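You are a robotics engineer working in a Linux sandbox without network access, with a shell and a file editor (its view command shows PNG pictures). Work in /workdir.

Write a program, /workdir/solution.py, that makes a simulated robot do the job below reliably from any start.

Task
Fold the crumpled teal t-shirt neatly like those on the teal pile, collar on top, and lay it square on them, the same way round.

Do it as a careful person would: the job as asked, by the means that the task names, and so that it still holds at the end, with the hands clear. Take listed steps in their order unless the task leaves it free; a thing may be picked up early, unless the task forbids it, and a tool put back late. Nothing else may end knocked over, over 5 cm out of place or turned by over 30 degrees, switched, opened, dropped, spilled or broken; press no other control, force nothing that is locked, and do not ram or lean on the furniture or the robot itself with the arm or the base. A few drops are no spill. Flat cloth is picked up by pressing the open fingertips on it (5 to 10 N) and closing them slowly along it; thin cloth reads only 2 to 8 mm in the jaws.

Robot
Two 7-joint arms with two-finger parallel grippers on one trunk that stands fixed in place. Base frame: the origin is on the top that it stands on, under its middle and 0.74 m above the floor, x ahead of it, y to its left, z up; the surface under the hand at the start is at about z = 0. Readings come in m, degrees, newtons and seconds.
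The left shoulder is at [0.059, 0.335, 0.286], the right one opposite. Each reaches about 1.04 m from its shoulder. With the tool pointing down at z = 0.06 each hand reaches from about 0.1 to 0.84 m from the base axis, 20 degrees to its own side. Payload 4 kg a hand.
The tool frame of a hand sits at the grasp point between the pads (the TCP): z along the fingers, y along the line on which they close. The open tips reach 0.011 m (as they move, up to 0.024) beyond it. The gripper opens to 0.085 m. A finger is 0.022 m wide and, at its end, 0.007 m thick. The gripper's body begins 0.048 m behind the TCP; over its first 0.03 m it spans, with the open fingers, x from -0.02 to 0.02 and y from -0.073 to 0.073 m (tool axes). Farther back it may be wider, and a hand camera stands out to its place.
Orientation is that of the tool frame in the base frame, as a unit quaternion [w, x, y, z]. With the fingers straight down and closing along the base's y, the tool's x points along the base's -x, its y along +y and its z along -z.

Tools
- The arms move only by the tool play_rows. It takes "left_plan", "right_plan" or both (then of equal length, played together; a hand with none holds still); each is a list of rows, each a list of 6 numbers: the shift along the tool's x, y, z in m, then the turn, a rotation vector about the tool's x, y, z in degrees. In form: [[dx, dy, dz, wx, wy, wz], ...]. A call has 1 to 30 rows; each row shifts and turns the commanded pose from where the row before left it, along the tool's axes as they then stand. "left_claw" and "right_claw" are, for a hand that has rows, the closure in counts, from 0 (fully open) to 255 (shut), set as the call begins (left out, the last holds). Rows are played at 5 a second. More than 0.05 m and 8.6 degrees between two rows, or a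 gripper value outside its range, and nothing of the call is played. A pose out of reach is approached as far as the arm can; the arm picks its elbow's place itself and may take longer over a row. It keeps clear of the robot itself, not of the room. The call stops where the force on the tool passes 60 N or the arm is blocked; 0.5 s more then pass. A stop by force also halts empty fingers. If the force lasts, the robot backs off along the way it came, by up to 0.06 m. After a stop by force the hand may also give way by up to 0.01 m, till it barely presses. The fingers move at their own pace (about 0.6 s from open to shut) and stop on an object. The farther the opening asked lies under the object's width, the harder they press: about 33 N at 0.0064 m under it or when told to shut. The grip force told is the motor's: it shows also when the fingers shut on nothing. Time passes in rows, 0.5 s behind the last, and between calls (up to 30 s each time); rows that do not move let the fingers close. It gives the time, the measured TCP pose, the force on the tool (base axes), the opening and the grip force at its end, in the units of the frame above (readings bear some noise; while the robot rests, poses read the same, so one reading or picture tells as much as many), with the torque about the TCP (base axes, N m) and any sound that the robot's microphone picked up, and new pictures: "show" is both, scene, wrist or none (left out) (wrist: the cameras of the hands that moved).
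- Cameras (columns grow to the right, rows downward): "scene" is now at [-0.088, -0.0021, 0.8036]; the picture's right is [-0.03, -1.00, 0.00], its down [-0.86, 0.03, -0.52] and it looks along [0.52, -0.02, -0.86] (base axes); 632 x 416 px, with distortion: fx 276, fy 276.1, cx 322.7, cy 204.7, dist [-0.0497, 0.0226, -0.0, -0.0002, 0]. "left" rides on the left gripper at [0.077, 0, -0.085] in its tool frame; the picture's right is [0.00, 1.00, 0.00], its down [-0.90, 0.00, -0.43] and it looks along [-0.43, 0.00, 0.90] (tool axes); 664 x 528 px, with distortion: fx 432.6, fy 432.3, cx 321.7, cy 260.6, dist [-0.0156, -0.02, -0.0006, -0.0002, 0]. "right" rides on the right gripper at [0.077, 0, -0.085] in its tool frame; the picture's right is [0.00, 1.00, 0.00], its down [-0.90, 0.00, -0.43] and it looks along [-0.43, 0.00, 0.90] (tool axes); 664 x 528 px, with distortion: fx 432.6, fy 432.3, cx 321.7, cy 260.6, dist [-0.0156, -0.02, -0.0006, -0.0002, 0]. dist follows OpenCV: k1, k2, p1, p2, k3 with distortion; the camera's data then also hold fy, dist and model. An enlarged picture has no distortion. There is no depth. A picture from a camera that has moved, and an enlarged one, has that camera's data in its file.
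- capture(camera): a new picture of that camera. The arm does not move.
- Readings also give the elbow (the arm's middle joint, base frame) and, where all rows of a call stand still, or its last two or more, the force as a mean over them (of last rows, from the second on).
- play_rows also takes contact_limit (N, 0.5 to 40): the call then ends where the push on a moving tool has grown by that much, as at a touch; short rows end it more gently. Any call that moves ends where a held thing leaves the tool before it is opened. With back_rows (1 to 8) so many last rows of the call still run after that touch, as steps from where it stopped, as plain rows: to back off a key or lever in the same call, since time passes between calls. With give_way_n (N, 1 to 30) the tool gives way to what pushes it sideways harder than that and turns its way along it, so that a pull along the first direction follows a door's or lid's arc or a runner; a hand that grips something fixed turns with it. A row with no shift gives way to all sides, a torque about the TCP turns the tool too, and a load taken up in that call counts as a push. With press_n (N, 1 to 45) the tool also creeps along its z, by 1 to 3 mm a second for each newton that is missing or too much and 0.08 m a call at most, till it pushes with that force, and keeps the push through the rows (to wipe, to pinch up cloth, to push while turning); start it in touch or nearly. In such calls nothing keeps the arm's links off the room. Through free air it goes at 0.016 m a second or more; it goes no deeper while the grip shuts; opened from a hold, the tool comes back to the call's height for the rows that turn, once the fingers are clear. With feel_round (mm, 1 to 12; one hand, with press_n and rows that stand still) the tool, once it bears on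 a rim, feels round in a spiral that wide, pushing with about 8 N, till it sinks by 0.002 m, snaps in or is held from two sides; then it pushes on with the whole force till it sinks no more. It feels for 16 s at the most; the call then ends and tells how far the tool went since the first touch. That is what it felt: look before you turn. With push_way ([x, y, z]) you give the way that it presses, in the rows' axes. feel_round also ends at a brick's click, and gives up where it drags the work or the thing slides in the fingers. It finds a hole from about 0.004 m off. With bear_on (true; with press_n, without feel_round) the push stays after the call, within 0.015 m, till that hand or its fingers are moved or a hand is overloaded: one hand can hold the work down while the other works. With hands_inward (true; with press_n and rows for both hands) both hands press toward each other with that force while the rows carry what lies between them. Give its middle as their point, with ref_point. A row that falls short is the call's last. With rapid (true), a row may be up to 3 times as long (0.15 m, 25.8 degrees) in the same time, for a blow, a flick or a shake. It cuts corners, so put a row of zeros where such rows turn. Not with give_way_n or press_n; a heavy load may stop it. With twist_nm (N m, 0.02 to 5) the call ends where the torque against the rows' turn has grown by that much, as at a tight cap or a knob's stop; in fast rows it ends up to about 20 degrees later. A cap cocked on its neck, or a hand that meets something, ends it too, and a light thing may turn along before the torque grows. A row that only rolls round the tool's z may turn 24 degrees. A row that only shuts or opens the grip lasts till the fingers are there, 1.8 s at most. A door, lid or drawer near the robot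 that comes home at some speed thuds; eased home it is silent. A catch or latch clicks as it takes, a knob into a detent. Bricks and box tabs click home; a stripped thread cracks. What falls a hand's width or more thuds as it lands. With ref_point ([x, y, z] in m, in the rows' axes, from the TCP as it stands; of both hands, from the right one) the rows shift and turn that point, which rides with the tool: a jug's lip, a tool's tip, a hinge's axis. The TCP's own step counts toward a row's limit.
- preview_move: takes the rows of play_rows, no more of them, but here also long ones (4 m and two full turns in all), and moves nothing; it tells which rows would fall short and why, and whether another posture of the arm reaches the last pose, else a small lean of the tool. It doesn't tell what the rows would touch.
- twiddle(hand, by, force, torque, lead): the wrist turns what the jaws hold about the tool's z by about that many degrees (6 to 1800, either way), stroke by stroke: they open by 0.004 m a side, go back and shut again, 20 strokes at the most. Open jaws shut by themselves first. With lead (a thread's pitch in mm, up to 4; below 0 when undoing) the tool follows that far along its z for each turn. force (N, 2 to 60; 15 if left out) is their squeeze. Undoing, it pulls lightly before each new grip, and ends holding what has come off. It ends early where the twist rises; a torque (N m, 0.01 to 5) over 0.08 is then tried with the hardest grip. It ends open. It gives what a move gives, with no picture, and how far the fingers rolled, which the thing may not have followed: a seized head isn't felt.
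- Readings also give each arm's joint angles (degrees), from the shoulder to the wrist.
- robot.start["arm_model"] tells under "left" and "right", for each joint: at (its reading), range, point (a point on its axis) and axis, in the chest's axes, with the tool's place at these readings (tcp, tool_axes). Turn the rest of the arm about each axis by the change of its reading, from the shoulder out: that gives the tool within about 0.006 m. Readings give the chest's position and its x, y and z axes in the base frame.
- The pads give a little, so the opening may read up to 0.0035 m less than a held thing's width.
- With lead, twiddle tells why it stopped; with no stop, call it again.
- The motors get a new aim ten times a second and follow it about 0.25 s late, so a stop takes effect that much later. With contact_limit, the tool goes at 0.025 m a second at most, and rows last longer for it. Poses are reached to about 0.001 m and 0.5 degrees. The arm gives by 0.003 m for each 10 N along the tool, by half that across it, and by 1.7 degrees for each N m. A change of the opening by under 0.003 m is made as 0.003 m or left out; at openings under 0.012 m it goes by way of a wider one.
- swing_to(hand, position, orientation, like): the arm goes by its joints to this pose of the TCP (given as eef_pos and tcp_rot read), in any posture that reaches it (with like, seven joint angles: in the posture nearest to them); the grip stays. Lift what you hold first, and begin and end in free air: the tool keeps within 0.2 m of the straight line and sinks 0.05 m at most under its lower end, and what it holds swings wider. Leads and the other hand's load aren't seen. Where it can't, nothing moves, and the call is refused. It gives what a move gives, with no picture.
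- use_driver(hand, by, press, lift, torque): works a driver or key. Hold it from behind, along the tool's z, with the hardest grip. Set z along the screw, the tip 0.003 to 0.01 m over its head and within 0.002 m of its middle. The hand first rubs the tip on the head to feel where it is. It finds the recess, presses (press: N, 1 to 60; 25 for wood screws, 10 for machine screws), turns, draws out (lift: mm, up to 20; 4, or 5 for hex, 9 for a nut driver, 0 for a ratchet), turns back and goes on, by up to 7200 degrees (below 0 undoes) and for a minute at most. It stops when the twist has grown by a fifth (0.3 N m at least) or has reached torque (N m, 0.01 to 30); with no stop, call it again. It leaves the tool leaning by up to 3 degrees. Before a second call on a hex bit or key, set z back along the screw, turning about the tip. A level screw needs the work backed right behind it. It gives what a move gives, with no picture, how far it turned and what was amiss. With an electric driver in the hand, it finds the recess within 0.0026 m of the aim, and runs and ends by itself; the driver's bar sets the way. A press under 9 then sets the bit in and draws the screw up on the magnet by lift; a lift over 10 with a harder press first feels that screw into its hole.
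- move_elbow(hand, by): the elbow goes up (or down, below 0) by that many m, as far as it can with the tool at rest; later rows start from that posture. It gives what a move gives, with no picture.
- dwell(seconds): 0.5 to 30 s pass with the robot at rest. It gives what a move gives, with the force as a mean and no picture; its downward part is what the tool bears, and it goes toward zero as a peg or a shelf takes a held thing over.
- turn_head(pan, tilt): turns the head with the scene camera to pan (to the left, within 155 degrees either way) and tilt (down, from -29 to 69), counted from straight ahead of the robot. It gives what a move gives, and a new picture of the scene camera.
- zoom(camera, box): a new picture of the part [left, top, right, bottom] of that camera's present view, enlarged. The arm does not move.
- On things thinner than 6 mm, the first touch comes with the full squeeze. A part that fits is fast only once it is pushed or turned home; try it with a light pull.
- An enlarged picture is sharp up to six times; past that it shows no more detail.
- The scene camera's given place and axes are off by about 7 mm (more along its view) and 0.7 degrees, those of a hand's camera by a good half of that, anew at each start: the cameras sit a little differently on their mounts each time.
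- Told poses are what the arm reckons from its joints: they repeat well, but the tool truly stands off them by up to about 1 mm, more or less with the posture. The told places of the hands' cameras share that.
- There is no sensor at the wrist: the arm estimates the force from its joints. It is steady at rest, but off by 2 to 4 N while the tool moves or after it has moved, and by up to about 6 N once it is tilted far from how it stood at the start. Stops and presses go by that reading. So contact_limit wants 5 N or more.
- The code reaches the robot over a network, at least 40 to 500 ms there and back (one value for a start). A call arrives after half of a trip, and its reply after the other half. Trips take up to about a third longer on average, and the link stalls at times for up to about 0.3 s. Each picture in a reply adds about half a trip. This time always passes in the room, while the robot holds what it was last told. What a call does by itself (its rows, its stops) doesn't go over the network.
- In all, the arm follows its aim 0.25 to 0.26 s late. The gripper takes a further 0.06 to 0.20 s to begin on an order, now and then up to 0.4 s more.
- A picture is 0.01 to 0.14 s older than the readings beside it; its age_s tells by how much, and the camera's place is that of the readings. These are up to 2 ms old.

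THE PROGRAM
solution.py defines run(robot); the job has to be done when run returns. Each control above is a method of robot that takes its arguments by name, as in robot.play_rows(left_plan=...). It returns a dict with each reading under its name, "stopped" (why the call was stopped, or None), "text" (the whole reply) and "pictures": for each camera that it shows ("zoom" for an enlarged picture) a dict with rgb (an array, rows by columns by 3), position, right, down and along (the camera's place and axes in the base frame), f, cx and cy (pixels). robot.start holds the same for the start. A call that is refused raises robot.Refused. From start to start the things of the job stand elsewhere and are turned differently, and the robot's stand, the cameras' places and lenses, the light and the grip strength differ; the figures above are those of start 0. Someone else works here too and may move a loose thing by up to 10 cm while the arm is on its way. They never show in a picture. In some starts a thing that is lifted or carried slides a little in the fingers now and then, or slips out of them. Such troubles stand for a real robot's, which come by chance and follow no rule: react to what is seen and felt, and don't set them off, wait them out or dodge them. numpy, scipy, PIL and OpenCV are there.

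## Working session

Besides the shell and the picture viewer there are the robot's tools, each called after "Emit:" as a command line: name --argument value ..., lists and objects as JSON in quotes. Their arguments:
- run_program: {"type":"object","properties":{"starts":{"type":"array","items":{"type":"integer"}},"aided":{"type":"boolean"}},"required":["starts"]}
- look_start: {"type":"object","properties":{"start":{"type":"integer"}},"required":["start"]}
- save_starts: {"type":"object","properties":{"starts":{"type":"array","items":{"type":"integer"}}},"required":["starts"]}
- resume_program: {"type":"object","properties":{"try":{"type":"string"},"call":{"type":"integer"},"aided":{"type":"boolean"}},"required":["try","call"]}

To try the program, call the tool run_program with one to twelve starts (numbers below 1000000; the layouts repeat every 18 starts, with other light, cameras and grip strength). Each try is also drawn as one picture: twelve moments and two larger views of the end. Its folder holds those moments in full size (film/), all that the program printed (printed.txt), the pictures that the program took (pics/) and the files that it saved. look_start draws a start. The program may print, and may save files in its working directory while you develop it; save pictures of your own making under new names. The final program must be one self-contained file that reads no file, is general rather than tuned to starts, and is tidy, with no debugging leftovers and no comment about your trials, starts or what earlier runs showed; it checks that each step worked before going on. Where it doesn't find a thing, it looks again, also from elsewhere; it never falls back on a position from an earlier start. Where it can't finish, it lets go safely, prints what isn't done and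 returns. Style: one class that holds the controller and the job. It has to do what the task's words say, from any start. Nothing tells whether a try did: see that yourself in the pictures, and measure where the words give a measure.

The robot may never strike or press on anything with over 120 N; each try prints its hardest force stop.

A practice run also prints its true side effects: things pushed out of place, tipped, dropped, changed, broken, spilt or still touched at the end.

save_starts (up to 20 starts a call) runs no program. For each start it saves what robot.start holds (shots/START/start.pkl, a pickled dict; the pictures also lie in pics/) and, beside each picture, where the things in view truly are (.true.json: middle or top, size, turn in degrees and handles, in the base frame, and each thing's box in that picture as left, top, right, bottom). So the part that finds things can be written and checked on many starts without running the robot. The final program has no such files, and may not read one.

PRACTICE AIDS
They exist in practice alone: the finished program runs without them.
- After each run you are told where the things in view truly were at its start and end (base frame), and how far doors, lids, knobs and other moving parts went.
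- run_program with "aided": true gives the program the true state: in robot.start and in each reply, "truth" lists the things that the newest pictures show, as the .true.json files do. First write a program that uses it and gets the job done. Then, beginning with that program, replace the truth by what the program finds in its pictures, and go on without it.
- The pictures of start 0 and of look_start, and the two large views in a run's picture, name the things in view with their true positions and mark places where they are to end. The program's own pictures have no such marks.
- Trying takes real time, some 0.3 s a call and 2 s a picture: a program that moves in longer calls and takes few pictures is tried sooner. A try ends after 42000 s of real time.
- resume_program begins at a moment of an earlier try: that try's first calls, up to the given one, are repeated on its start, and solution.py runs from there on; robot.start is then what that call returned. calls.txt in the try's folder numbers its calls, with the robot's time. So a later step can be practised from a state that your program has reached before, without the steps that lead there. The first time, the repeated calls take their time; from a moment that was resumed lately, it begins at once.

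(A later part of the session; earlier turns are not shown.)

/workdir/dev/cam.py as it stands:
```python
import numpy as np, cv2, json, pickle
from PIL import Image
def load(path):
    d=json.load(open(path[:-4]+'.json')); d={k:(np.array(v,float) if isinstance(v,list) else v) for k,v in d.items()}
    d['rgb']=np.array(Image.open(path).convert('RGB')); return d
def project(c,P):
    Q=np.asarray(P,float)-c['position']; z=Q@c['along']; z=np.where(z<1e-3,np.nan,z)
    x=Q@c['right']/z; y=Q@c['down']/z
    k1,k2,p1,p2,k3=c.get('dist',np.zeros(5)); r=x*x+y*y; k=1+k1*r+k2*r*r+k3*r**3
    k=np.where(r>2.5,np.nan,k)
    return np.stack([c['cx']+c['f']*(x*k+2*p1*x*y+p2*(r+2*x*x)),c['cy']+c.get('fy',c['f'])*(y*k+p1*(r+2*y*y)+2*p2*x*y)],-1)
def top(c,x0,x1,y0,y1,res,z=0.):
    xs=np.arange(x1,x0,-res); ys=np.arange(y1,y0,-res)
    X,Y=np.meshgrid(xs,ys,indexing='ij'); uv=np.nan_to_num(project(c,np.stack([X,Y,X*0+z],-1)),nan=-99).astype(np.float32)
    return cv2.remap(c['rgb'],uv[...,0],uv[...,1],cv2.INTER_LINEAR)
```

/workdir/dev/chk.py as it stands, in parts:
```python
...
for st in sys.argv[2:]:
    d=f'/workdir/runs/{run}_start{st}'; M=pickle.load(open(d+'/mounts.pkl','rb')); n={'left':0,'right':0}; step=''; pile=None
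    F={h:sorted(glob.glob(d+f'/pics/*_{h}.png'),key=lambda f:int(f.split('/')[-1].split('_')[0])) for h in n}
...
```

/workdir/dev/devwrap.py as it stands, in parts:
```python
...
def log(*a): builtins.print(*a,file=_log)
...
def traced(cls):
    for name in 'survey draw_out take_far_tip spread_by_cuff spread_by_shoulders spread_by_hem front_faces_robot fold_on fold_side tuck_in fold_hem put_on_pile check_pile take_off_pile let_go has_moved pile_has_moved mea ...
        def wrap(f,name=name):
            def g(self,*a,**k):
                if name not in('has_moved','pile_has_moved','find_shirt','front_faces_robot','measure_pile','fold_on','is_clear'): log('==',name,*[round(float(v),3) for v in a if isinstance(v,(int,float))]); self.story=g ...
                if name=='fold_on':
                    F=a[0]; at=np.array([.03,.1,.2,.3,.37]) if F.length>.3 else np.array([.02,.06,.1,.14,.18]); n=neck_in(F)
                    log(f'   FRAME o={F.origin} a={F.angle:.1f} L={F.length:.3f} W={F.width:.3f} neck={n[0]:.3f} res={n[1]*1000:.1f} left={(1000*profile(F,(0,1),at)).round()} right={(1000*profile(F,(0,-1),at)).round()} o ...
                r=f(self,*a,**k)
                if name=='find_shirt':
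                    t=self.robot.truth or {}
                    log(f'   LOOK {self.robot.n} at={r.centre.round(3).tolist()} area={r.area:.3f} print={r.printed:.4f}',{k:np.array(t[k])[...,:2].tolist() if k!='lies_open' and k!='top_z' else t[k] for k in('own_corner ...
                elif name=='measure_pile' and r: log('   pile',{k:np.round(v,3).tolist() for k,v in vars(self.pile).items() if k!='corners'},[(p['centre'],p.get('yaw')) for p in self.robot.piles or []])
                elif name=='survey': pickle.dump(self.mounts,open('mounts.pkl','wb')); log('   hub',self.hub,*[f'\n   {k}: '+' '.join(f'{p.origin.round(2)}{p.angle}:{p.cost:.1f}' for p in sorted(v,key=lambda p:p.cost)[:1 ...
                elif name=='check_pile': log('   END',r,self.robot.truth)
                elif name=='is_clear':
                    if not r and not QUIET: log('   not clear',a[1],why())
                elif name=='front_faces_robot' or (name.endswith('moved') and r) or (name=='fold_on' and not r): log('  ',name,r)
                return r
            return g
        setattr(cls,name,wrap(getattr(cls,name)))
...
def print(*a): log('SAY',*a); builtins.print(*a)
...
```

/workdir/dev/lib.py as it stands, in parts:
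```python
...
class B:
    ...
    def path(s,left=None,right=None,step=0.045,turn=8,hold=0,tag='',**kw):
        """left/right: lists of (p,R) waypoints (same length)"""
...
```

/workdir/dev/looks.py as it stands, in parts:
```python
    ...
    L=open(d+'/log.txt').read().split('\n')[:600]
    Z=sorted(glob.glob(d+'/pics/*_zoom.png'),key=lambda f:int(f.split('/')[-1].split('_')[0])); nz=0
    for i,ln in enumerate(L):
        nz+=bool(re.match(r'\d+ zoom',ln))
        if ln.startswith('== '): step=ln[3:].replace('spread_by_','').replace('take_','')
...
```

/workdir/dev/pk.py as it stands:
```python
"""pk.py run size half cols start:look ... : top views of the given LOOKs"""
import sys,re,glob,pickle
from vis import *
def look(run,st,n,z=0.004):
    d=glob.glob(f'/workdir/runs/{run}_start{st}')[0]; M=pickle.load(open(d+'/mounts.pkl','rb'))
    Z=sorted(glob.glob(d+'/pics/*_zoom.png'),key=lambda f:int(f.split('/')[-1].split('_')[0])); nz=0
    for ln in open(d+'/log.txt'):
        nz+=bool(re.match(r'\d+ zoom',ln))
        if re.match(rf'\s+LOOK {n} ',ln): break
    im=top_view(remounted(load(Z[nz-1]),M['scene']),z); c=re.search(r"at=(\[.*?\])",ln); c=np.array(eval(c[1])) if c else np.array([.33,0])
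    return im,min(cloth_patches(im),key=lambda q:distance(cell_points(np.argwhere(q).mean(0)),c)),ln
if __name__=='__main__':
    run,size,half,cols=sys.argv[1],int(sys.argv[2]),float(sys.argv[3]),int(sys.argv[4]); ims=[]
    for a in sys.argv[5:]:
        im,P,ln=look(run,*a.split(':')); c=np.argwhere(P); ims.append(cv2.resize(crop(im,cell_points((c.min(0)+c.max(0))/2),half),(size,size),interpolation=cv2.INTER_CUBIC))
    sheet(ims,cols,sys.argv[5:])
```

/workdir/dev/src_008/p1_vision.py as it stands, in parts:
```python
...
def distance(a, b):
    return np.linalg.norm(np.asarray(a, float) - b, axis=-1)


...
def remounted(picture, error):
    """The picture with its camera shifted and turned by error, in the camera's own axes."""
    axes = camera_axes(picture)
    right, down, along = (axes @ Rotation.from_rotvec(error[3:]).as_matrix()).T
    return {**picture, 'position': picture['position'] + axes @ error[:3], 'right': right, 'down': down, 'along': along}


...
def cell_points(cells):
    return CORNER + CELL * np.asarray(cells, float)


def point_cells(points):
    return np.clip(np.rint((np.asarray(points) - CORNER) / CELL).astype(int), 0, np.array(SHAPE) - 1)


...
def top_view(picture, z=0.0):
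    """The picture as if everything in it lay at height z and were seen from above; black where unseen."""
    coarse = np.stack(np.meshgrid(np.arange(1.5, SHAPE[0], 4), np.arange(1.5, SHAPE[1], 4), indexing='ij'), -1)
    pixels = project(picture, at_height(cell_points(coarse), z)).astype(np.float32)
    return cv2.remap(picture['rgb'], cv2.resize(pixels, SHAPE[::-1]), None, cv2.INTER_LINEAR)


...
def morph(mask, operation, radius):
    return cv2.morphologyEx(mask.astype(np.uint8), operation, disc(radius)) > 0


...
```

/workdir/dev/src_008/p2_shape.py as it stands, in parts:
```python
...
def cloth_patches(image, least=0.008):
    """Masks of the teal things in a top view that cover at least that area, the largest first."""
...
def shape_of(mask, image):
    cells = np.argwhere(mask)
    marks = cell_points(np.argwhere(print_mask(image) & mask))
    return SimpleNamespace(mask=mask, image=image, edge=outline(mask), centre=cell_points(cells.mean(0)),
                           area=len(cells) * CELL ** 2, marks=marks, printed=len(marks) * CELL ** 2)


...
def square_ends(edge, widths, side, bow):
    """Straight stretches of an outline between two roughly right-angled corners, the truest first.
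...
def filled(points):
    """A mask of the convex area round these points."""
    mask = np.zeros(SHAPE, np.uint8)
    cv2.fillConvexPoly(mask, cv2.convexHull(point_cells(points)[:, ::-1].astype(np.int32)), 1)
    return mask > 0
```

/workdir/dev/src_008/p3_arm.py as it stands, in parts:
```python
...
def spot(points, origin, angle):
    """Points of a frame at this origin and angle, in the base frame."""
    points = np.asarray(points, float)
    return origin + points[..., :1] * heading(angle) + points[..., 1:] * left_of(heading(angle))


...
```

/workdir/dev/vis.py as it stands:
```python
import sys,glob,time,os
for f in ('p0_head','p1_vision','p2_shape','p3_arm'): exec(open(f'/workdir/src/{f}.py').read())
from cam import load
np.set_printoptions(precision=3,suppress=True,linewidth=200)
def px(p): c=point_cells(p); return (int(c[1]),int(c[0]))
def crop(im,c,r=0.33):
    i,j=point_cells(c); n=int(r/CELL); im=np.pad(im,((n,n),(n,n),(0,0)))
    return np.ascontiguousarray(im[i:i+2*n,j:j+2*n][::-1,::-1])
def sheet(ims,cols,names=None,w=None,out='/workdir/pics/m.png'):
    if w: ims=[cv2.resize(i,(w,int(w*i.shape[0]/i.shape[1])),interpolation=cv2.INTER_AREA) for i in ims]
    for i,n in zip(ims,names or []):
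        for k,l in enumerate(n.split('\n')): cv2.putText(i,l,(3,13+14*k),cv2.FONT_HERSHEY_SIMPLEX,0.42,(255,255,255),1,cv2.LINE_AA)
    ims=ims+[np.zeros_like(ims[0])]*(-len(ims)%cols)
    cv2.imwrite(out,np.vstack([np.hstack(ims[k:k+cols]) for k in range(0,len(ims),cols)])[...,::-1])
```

View /workdir/pics/m.png

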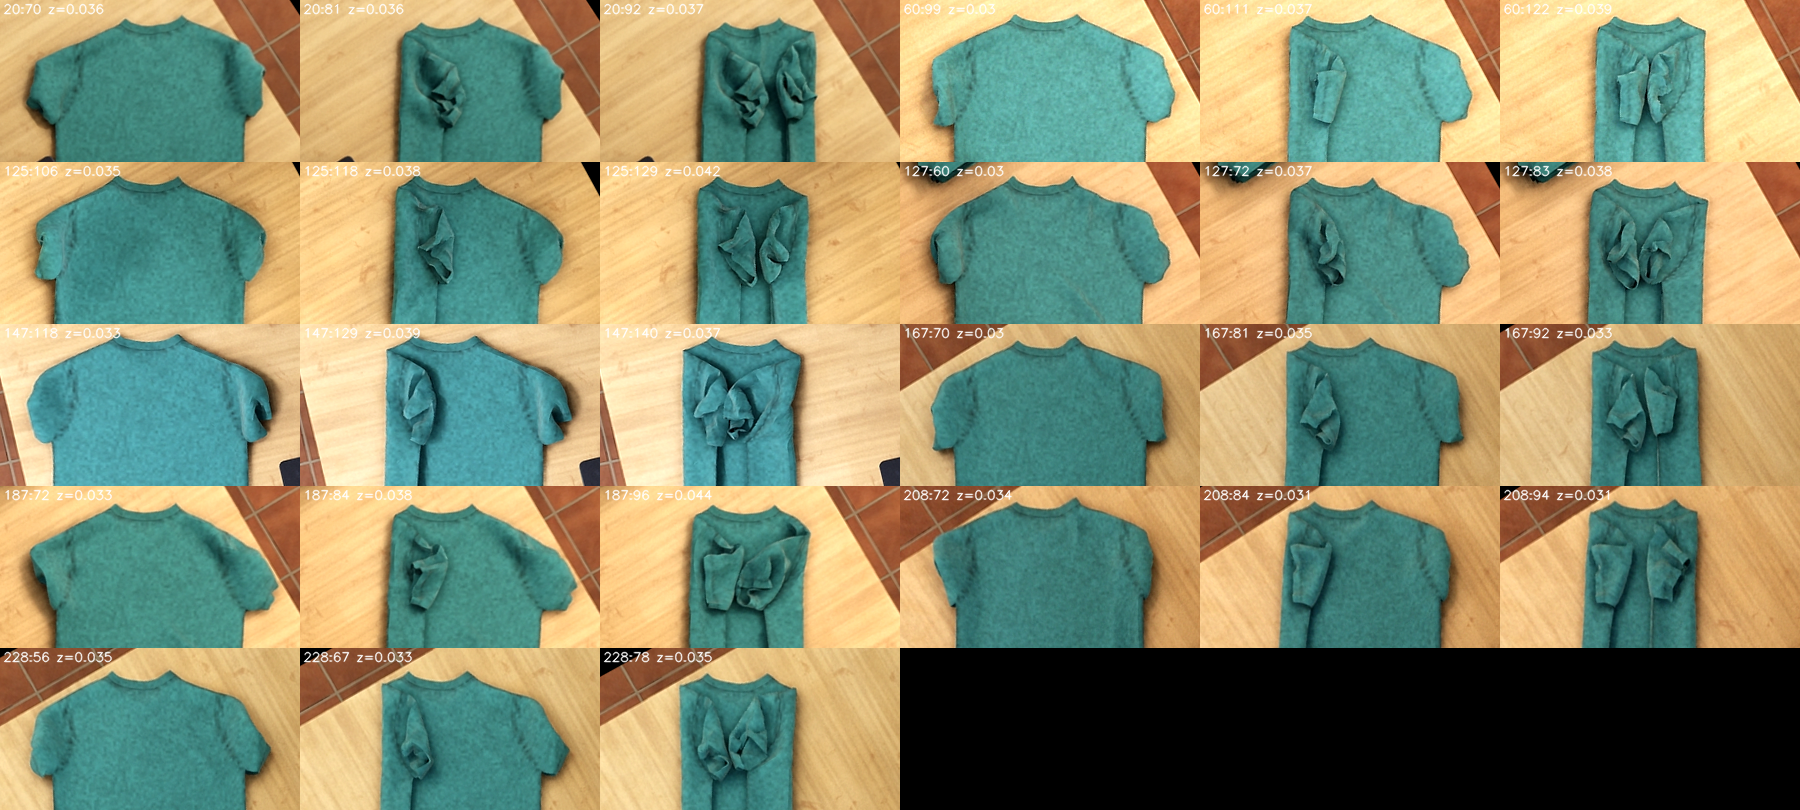

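```bash
cd /workdir/dev; python3 pk.py 008 420 .3 4 147:60 147:89 208:138 147:103; grep -h 'LOOK \(60\|89\) ' ../runs/008_start147/log.txt | cut -c1-220; grep -h 'front_faces' ../runs/008_start147/log.txt | tr '\n' ' '; cat mock2.py | head -120; python3 - <<'E'
import json,glob
for l in range(18):
    T=[]
    for f in glob.glob(f'/workdir/shots/{l}/pics/*.true.json'):
        j=json.load(open(f)); T+= j if isinstance(j,list) else j.get('things',[])
    p=[t for t in T if 'folded' in t['name']]
    print(l,[(t['centre'][:2],t.get('yaw')) for t in p if t['centre'][2]>0.02][:1],end='; ')
E
```

```text
   LOOK 60 at=[0.308, -0.063] area=0.126 print=0.0000 {'own_corners': [[0.217, 0.142], [0.48, 0.074], [0.478, -0.239], [0.095, -0.084]], 'neck': [0.248, -0.261], 'lies_open': 0.84, 'top_z': 0.027}
   LOOK 89 at=[0.295, -0.095] area=0.143 print=0.0000 {'own_corners': [[0.275, 0.122], [0.512, 0.014], [0.442, -0.294], [0.038, -0.088]], 'neck': [0.192, -0.282], 'lies_open': 0.96, 'top_z': 0.032}
   front_faces_robot False    front_faces_robot False    front_faces_robot False    front_faces_robot False    front_faces_robot False    front_faces_robot False import numpy as np, pickle, cv2, sys, os, time
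from scipy.spatial.transform import Rotation as Rot
from mock import Mock
PILES={0:(.332,.443,91),1:(.332,.343,91),2:(.232,.543,91),3:(.282,.293,91),4:(.168,-.643,-89),5:(.332,.243,91),6:(.282,.543,91),7:(.282,.393,91),8:(.282,.393,91),9:(.332,.343,91),10:(.282,.393,91),11:(.332,.443,91),12:(.282,.443,91),13:(.548,.361,46),14:(.282,.393,91),15:(.332,.143,91),16:(.282,.393,91),17:(.168,-.543,-89)}
HEAPS=[(.361,.02),(.345,-.022),(.241,.077),(.266,-.137),(.225,-.24),(.341,-.166),(.295,.105),(.246,.003),(.29,-.053),(.305,-.02),(.236,.018),(.383,.029),(.22,.022),(.182,.077),(.296,-.034),(.306,-.278),(.305,-.042),(.154,-.154)]
def hd(a): return np.array([np.cos(np.radians(a)),np.sin(np.radians(a))])
def fr(P,o,a): P=np.array(P,float); return o+P[...,:1]*hd(a)+P[...,1:]*hd(a+90)
def mir(P): return np.vstack([P,(np.array(P)*[1,-1])[::-1]])
SH=dict(heap=[(-.085,.105),(-.09,-.03),(-.03,-.085),(0,-.125),(.05,-.085),(.105,-.05),(.09,.02),(.07,.08),(-.02,.09)],
 line=[(-.01,.02),(.40,.13),(.47,.07),(.42,-.01),(.46,-.06),(.42,-.11),(-.01,-.02)],
 diag=[(-.03,.24),(.115,.06),(.145,.095),(.24,.06),(.215,-.04),(.16,-.145),(.01,-.22),(-.06,-.21)],
 sleeves=mir([(-.05,.0),(0,.24),(.04,.155),(.28,.155)]),
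 flat=mir([(-.014,0.),(-.014,.155),(.236,.155),(.22,.195),(.30,.25),(.38,.137),(.42,.052),(.405,.025),(.40,0)]))
PK=mir([(0,0),(0,.094),(.205,.094),(.228,.052),(.213,.025),(.21,0)])
class World(Mock):
    def __init__(s,ns,start,seed=0):
        Mock.__init__(s,ns,start,None); s.script=s; s.rng=np.random.default_rng(seed*100+start)
        px,py,yaw=PILES[start]; s.ta=yaw-91; s.tc=fr([-.135,-.29],np.array([px,py]),s.ta)
        s.walls=[(fr([-.375,0],s.tc,s.ta),hd(s.ta)),(fr([0,-.92],s.tc,s.ta),hd(s.ta+90))]; s.down=True
        s.pa=yaw+90; s.po=np.array([px,py])-.114*hd(s.pa)
        s.state='heap'; s.polys=[fr(SH['heap'],np.array(HEAPS[start]),s.rng.uniform(-60,60))]; s.marks=[]
        n=cv2.GaussianBlur(s.rng.normal(size=(1000,1000)).astype(np.float32),(0,0),2); s.tex=1+0.06*n/n.std()
        s.err={c:np.r_[s.rng.normal(size=3)*.004,s.rng.normal(size=3)*.006] for c in('scene','left','right')}
        s.pan=0; s.held={}; s.trace=[]; s.face=None; s.events=[]; s.onpile=None
    def cam(s,c):
        if c=='scene':
            d=dict(s.start['pictures']['scene']); Rz=Rot.from_euler('z',s.pan,degrees=True).as_matrix()
            d.update(position=np.array([-.0916,0,.8]),right=Rz@[0,-1,0],down=Rz@[-.882,0,-.4713],along=Rz@[.4713,0,-.882]); shp=(416,632)
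        else:
            d=dict(s.start['pictures'][c]); p,R=s.P[c]
            d.update(position=p+R@[.077,0,-.085],right=R@[0,1,0],down=R@[-.9022,0,-.4314],along=R@[-.4314,0,.9022]); shp=(528,664)
        d['dist']=np.zeros(5); d['fy']=d['f']; return d,shp
    def picture(s,m,c):
        name='scene' if c=='zoom' else c; d,shp=s.cam(name)
        if c=='zoom':
            l,t,r,b=s.box; assert r>l and b>t; k=min(632/(r-l),415/(b-t)); d.update(f=d['f']*k,fy=d['f']*k,cx=316-((l+r)/2-d['cx'])*k,cy=207-((t+b)/2-d['cy'])*k)
        T=s.ns['remounted'](d,s.err[name]); v,u=np.mgrid[:shp[0],:shp[1]]
        ray=((u-d['cx'])/d['f'])[...,None]*T['right']+((v-d['cy'])/d['f'])[...,None]*T['down']+T['along']
        P=(T['position']-ray*T['position'][2]/np.minimum(ray[...,2:],-1e-3))[...,:2]-s.tc
        a,b=P@hd(s.ta),P@hd(s.ta+90); on=(abs(a)<.375)&(abs(b)<.75)
        t=cv2.remap(s.tex,(500+a/.0016).astype(np.float32),(500+b/.0016).astype(np.float32),cv2.INTER_LINEAR)
        im=np.where(on[...,None],t[...,None]*[200,168,118],[140,85,62]).clip(1,255).astype(np.uint8)
        F=(T['position']-ray*(T['position'][2]+.74)/np.minimum(ray[...,2:],-1e-3))[...,:2]
        for o,n_ in s.walls: im[~on&((F-o)@n_<0)]=(125,135,95)
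        def poly(P,z,col):
            P=np.asarray(P); q=s.ns['project'](T,P if P.shape[1]==3 else np.c_[P,np.full(len(P),z)])
            if q.min()>-5000: cv2.fillPoly(im,[np.rint(q*8).astype(np.int32)],col,cv2.LINE_AA,3)
        ring=0.015*np.array([hd(a) for a in range(0,360,30)])
        def cherries(o,a,z):
            for b in(.017,-.017): poly(fr([.06,b],o,a)+ring,z,(215,75,65))
        poly(fr(PK,s.po,s.pa),.01,(50,110,110)); poly(fr(PK,s.po,s.pa),.034,(60,125,125)); cherries(s.po,s.pa,.042)
        for P in s.polys: poly(P,{'packet':.015,'strip':.008}.get(s.state,.004),(60,125,125))
        if s.onpile: poly(fr(PK,*s.onpile),.055,(60,125,125)); cherries(*s.onpile,.065)
        if s.state=='hang' and s.face:
            Q=s.poses(); m=(Q['left'][:3]+Q['right'][:3])/2
            poly(m+[[0,.1,-.02],[0,-.1,-.02],[0,-.1,-.3],[0,.1,-.3]],0,(60,125,125)); poly(m+[0,0,-.2]+np.c_[0*ring[:,0],ring*[2,1]],0,(215,75,65))
        if s.state=='flat' and not s.down: cherries(s.polys[0].mean(0),0,.004)
        poly([(-.1,.03),(.06,.03),(.06,-.03),(-.1,-.03)],.115,(30,30,32))
        d['rgb']=im; return d
    def zoom(s,camera,box): s.box=box; return s.reply(['zoom'])
    def turn_head(s,pan,tilt): s.pan=pan; return Mock.turn_head(s,pan,tilt)
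    def poses(s):
        Q=Mock.poses(s)
        if getattr(s,'held',None): s.trace.append(Q)
        return Q
    def play_rows(s,**k):
        Q=s.poses(); gone=[]
        for h in('left','right'):
            c=k.get(h+'_claw')
            if c==255 and h not in s.held:
                s.held[h]=Q[h].copy()
                d=max(cv2.pointPolygonTest((P*1000).astype(np.float32),tuple(Q[h][:2]*1000),True) for P in s.polys) if s.polys else 0
                if d<3 or d>30: print('   pinch depth',h,round(d),s.state)
            elif c is not None and c<255 and h in s.held: gone.append(h)
        if gone: s.release(gone,Q)
        r=Mock.play_rows(s,**k); Q=s.poses()
        if s.held and min(Q[h][2] for h in s.held)>.3 and s.state not in('hang','packet'):
            s.before=s.state; s.face=s.rng.random()<.5
            if len(s.held)==2 and s.state in('sleeves','flat') and s.rng.random()<.8:
                a,b=s.held['left'][:2],s.held['right'][:2]; s.face=(((a+b)/2-s.polys[0].mean(0))@s.ns['left_of'](a-b)>0)==s.down
            s.state='hang'; s.polys=[]
        if len(s.held)==1 and not gone and s.state!='line' and s.state!='packet':
            h,=s.held
            if Q[h][2]<.04 and max(q[h][2] for q in s.trace)>.35:
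                s.state='line'; s.polys=[fr(SH['line'],Q[h][:2],s.drag([h])+s.rng.normal()*4)]; s.events.append(('line',h,Q[h].round(2).tolist(),round(s.drag([h]))))
        return r
    def drag(s,hs):
        M=np.array([np.mean([q[h][:3] for h in hs],0) for q in s.trace]); k=np.flatnonzero(M[:,2]>.2)[-1]; v=M[k]-M[-1]
        return np.degrees(np.arctan2(v[1],v[0]))
    def release(s,hs,Q):
        was=dict(s.held)
        for h in hs: del s.held[h]
        if s.state=='hang':
            o=np.mean([Q[h][:2] for h in hs],0); a=s.drag(hs)
            s.state={'line':'diag','diag':'sleeves'}.get(s.before,'flat' if max(q['left'][2] for q in s.trace)>.44 else 'sleeves'); P=np.array(SH[s.state])*[1,s.rng.choice([1,-1])]
            s.polys=[fr(P,o+s.rng.normal(size=2)*.006,a+s.rng.normal()*2)]; s.events.append((s.state,o.round(2).tolist(),round(a)))
            s.down=((Q['left'][:2]-Q['right'][:2])@hd(a+90)>0)==s.face
            if not s.down: s.events.append('UP')
        elif s.state=='packet':
            h,=hs; s.polys=[]; a=s.fa+180+Q[h][3]-was[h][3]; s.onpile=(Q[h][:2]-.012*hd(a),a); s.state='done'
            s.events.append(('put',h,(s.onpile[0]-s.po).round(3).tolist(),round((a-s.pa+180)%360-180),Q[h].round(2).tolist()))
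        elif s.state in('flat','half','strip'):
            A=np.mean([was[h][:2] for h in hs],0); B=np.mean([Q[h][:2] for h in hs],0); m=(A+B)/2; n=(A-B)/np.linalg.norm(A-B); m=m-0.0135*n; out=[]
            for P in s.polys:
                for sg in(-1,1):
                    d=sg*(P-m)@n; R=[]
                    for i in range(len(P)):
                        j=(i+1)%len(P)
                        if d[i]>=0: R.append(P[i])
                        if d[i]*d[j]<0: R.append(P[i]+(P[j]-P[i])*d[i]/(d[i]-d[j]))
                    if len(R)>2: R=np.array(R); out.append(R if sg<0 else R-2*((R-m)@n)[:,None]*n)
            s.polys=out; s.state={'flat':'half','half':'strip','strip':'packet'}[s.state]; s.fa=np.degrees(np.arctan2(-n[1],-n[0]))
            s.events.append((s.state,*[(h[0],was[h][3:].round().tolist(),Q[h][3:].round().tolist()) for h in hs]))
        if not s.held: s.trace=[]
if __name__=='__main__':
    for st in map(int,sys.argv[2:]):
        d=f'/tmp/m_start{st+18*int(sys.argv[1])}'; os.makedirs(d,exist_ok=True); os.chdir(d); open('log.txt','w')
        ns={}; exec(compile(open('/workdir/solution.py').read(),'/workdir/solution.py','exec'),ns); m=World(ns,st,int(sys.argv[1])); t=time.time(); print('== layout',st)
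        ns['run'](m); print('  end',m.state,f't={m.t:.0f} calls={m.calls} cpu={time.time()-t:.0f} wall={m.minwall:.3f} gap={m.mingap:.3f} swings={m.swings}',*m.events,sep=' ')
0 [([0.332, 0.443], 91.0)]; 1 [([0.332, 0.343], 91.0)]; 2 [([0.232, 0.543], 91.0)]; 3 []; 4 [([0.168, -0.643], -89.0)]; 5 []; 6 [([0.282, 0.543], 91.0)]; 7 [([0.282, 0.393], 91.0)]; 8 [([0.282, 0.393], 91.0)]; 9 [([0.332, 0.343], 91.0)]; 10 [([0.282, 0.393], 91.0)]; 11 [([0.332, 0.443], 91.0)]; 12 [([0.282, 0.443], 91.0)]; 13 [([0.548, 0.361], 46.0)]; 14 [([0.282, 0.393], 91.0)]; 15 [([0.332, 0.143], 91.0)]; 16 [([0.282, 0.393], 91.0)]; 17 [([0.168, -0.543], -89.0)]; 
```

View /workdir/pics/m.png

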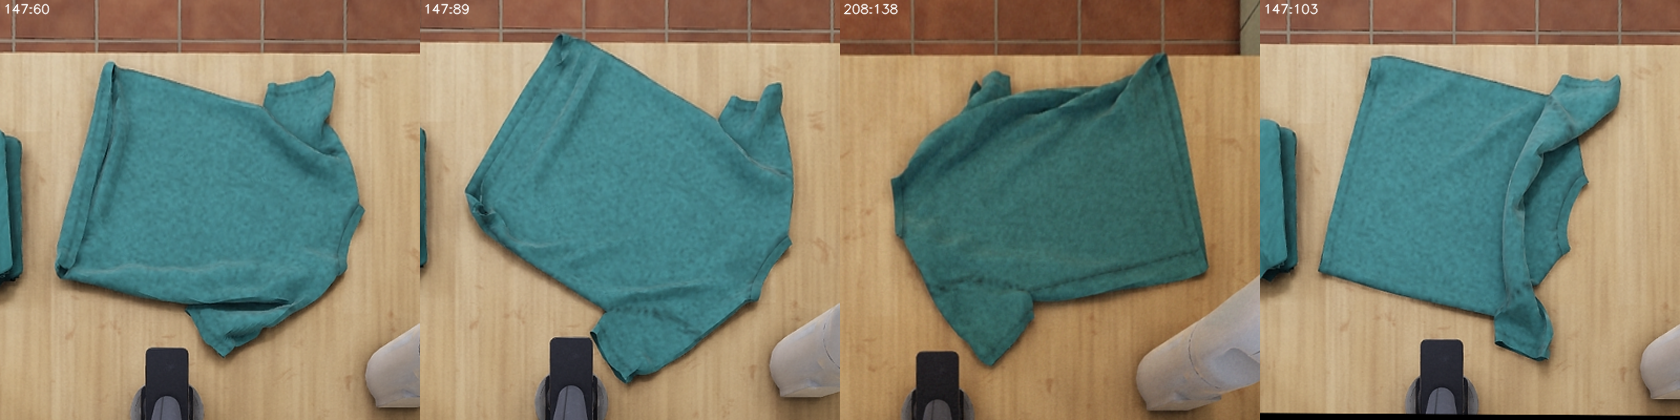

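```bash
cd /workdir/dev; cat > dset.py <<'E'
"""collects LOOK states (mask, truth) of runs into /tmp/dset.pkl"""
import sys,re,glob,pickle,os
from vis import *
D=pickle.load(open('/workdir/dev/dset.pkl','rb')) if os.path.exists('/workdir/dev/dset.pkl') else {}
for run in sys.argv[1:]:
  for d in sorted(glob.glob(f'/workdir/runs/{run}_start*')):
    st=d.split('start')[-1]
    if not os.path.exists(d+'/mounts.pkl'): continue
    M=pickle.load(open(d+'/mounts.pkl','rb')); Z=sorted(glob.glob(d+'/pics/*_zoom.png'),key=lambda f:int(f.split('/')[-1].split('_')[0])); nz=0; step='heap'; held=False; last=None; pile=None
    for ln in open(d+'/log.txt').read().split('\n')[:420]:
        nz+=bool(re.match(r'\d+ zoom',ln))
        if ln.startswith('== '): step=ln.split()[1]; held=step=='take_far_tip'
        if ln.startswith('   pile {'): pile=eval(ln[8:ln.index('}')+1])
        if re.search(r' l: .* r: ',ln): held=False
        m=re.match(r'\s+LOOK (\d+).*?area=([\d.]+).*?(\{.*\})?$',ln)
        if m and m[3] and 'own_corners' in m[3]:
            T=eval(m[3]); c=np.array(T['own_corners'])[:,:2]
            if last is not None and abs(c-last).max()<0.003: continue
            last=c; im=top_view(remounted(load(Z[nz-1]),M['scene']),np.clip(0.0005/float(m[2]),0.004,0.012))
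            if pile: im[morph(filled(spot(np.array([[1,1],[1,-1],[-1,-1],[-1,1]])*[.12,.1],np.array(pile['centre'])*1.02,pile['angle'])),cv2.MORPH_DILATE,.012)]=0
            P=cloth_patches(im)
            if not P: continue
            S=shape_of(min(P,key=lambda q:distance(cell_points(np.argwhere(q).mean(0)),c.mean(0))),im)
            i,j=point_cells((S.edge.min(0)+S.edge.max(0))/2); n=220
            D[f'{run}:{st}:{m[1]}']=dict(step='line' if held else step,edge=S.edge,area=S.area,centre=S.centre,printed=S.printed,truth=c,neck=T['neck'][:2],ij=(i,j),im=np.pad(im,((n,n),(n,n),(0,0)))[i:i+2*n,j:j+2*n].copy())
pickle.dump(D,open('/workdir/dev/dset.pkl','wb'))
import collections; print(collections.Counter(v['step'] for v in D.values()))
E
python3 dset.py 006 008; cat > t_ends.py <<'E'
import pickle,sys
from vis import *
D=pickle.load(open('dset.pkl','rb'))
for k,v in D.items():
    if v['step'] not in('take_far_tip','spread_by_cuff','spread_by_sleeves','spread_by_shoulders'): continue
    T=v['truth']; hem=square_ends(v['edge'],(0.27,0.35),0.09,0.025); cuff=square_ends(v['edge'],(0.08,0.12),0.035,0.01)
    he=lambda e:min(distance(e.points,T[:2]).max(),distance(e.points,T[1::-1]).max()); ce=lambda e:distance(e.points[:,None],T[2:]).min()
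    print(k,v['step'][-4:],f"A={v['area']:.3f} hemlen={distance(T[0],T[1]):.2f} H",[f'{e.flaw:.1f}/{he(e):.2f}' for e in hem],'C',[f'{e.flaw:.1f}/w{e.width:.3f}/{ce(e):.2f}' for e in cuff])
E
python3 t_ends.py | tr -d "'"
```

```text
Counter({'line': 62, 'take_far_tip': 39, 'fold_side': 28, 'survey': 24, 'spread_by_hem': 22, 'let_go': 13, 'fold_hem': 9, 'spread_by_sleeves': 6, 'spread_by_cuff': 5, 'spread_by_shoulders': 3})
006:0:37 _tip A=0.102 hemlen=0.25 H [] C [1.2/w0.095/0.01]
006:0:48 eves A=0.091 hemlen=0.29 H [0.7/0.01] C [1.3/w0.091/0.01]
006:117:38 _tip A=0.101 hemlen=0.29 H [1.6/0.01] C [1.6/w0.097/0.00]
006:117:67 _tip A=0.090 hemlen=0.19 H [] C [1.0/w0.095/0.01]
006:136:38 _tip A=0.102 hemlen=0.24 H [] C [1.1/w0.095/0.01]
006:136:49 eves A=0.090 hemlen=0.31 H [0.6/0.01] C [1.9/w0.081/0.01]
006:155:38 _tip A=0.101 hemlen=0.29 H [1.2/0.01] C []
006:174:40 _tip A=0.097 hemlen=0.30 H [0.7/0.01] C []
006:19:37 _tip A=0.108 hemlen=0.30 H [0.8/0.01, 1.5/0.31] C [1.9/w0.083/0.00]
006:194:39 _tip A=0.097 hemlen=0.26 H [] C [1.1/w0.095/0.01]
006:194:50 eves A=0.093 hemlen=0.28 H [0.9/0.01] C [1.3/w0.084/0.01]
006:194:80 _tip A=0.064 hemlen=0.21 H [] C []
006:39:39 _tip A=0.097 hemlen=0.23 H [] C [1.0/w0.095/0.01]
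006:39:50 eves A=0.089 hemlen=0.29 H [1.0/0.01] C []
006:59:38 _tip A=0.075 hemlen=0.22 H [] C [1.2/w0.095/0.01]
006:59:49 eves A=0.099 hemlen=0.29 H [1.0/0.01] C []
006:79:37 _tip A=0.104 hemlen=0.25 H [] C [1.0/w0.097/0.01]
006:79:48 eves A=0.095 hemlen=0.28 H [1.1/0.01] C [1.4/w0.088/0.01]
006:98:38 _tip A=0.099 hemlen=0.31 H [0.8/0.01] C []
006:98:69 _tip A=0.079 hemlen=0.21 H [] C []
008:105:43 _tip A=0.095 hemlen=0.31 H [0.6/0.00] C []
008:105:67 _tip A=0.072 hemlen=0.28 H [] C [2.2/w0.087/0.01]
008:105:87 _tip A=0.100 hemlen=0.31 H [0.8/0.00] C []
008:105:110 _tip A=0.070 hemlen=0.18 H [] C [2.0/w0.084/0.02]
008:125:53 _tip A=0.081 hemlen=0.10 H [1.8/0.34] C []
008:125:73 _tip A=0.083 hemlen=0.19 H [] C []
008:125:92 _tip A=0.108 hemlen=0.31 H [0.4/0.00] C []
008:127:46 _tip A=0.095 hemlen=0.30 H [0.9/0.00] C []
008:127:141 _tip A=0.059 hemlen=0.26 H [2.1/0.03] C []
008:147:46 _tip A=0.095 hemlen=0.28 H [1.3/0.01] C []
008:147:74 ders A=0.099 hemlen=0.29 H [0.8/0.01] C []
008:147:103 ders A=0.114 hemlen=0.31 H [0.4/0.01] C []
008:167:43 _tip A=0.095 hemlen=0.26 H [] C [1.4/w0.094/0.01]
008:167:57 cuff A=0.092 hemlen=0.29 H [0.7/0.01] C [1.2/w0.092/0.01]
008:187:42 _tip A=0.095 hemlen=0.27 H [] C [1.1/w0.093/0.01]
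008:187:57 cuff A=0.092 hemlen=0.29 H [0.8/0.01] C [1.4/w0.084/0.01]
008:20:43 _tip A=0.093 hemlen=0.28 H [] C [1.4/w0.089/0.01]
008:20:56 cuff A=0.107 hemlen=0.31 H [0.7/0.01] C []
008:208:44 _tip A=0.078 hemlen=0.20 H [] C [1.3/w0.095/0.01]
008:208:58 cuff A=0.103 hemlen=0.27 H [1.3/0.02] C []
008:208:123 _tip A=0.084 hemlen=0.26 H [1.5/0.03] C []
008:208:152 ders A=0.118 hemlen=0.28 H [0.6/0.02] C []
008:228:43 _tip A=0.094 hemlen=0.29 H [1.0/0.01] C []
008:40:54 _tip A=0.077 hemlen=0.11 H [] C []
008:40:74 _tip A=0.081 hemlen=0.17 H [] C []
008:40:95 _tip A=0.072 hemlen=0.28 H [] C []
008:40:117 _tip A=0.078 hemlen=0.29 H [1.9/0.03] C []
008:60:45 _tip A=0.077 hemlen=0.22 H [] C [1.0/w0.095/0.01]
008:60:58 cuff A=0.097 hemlen=0.30 H [0.9/0.01] C []
008:85:47 _tip A=0.077 hemlen=0.28 H [1.5/0.02] C []
008:85:77 _tip A=0.095 hemlen=0.21 H [] C []
008:85:106 _tip A=0.048 hemlen=0.22 H [] C []
008:85:127 _tip A=0.056 hemlen=0.22 H [] C []
```

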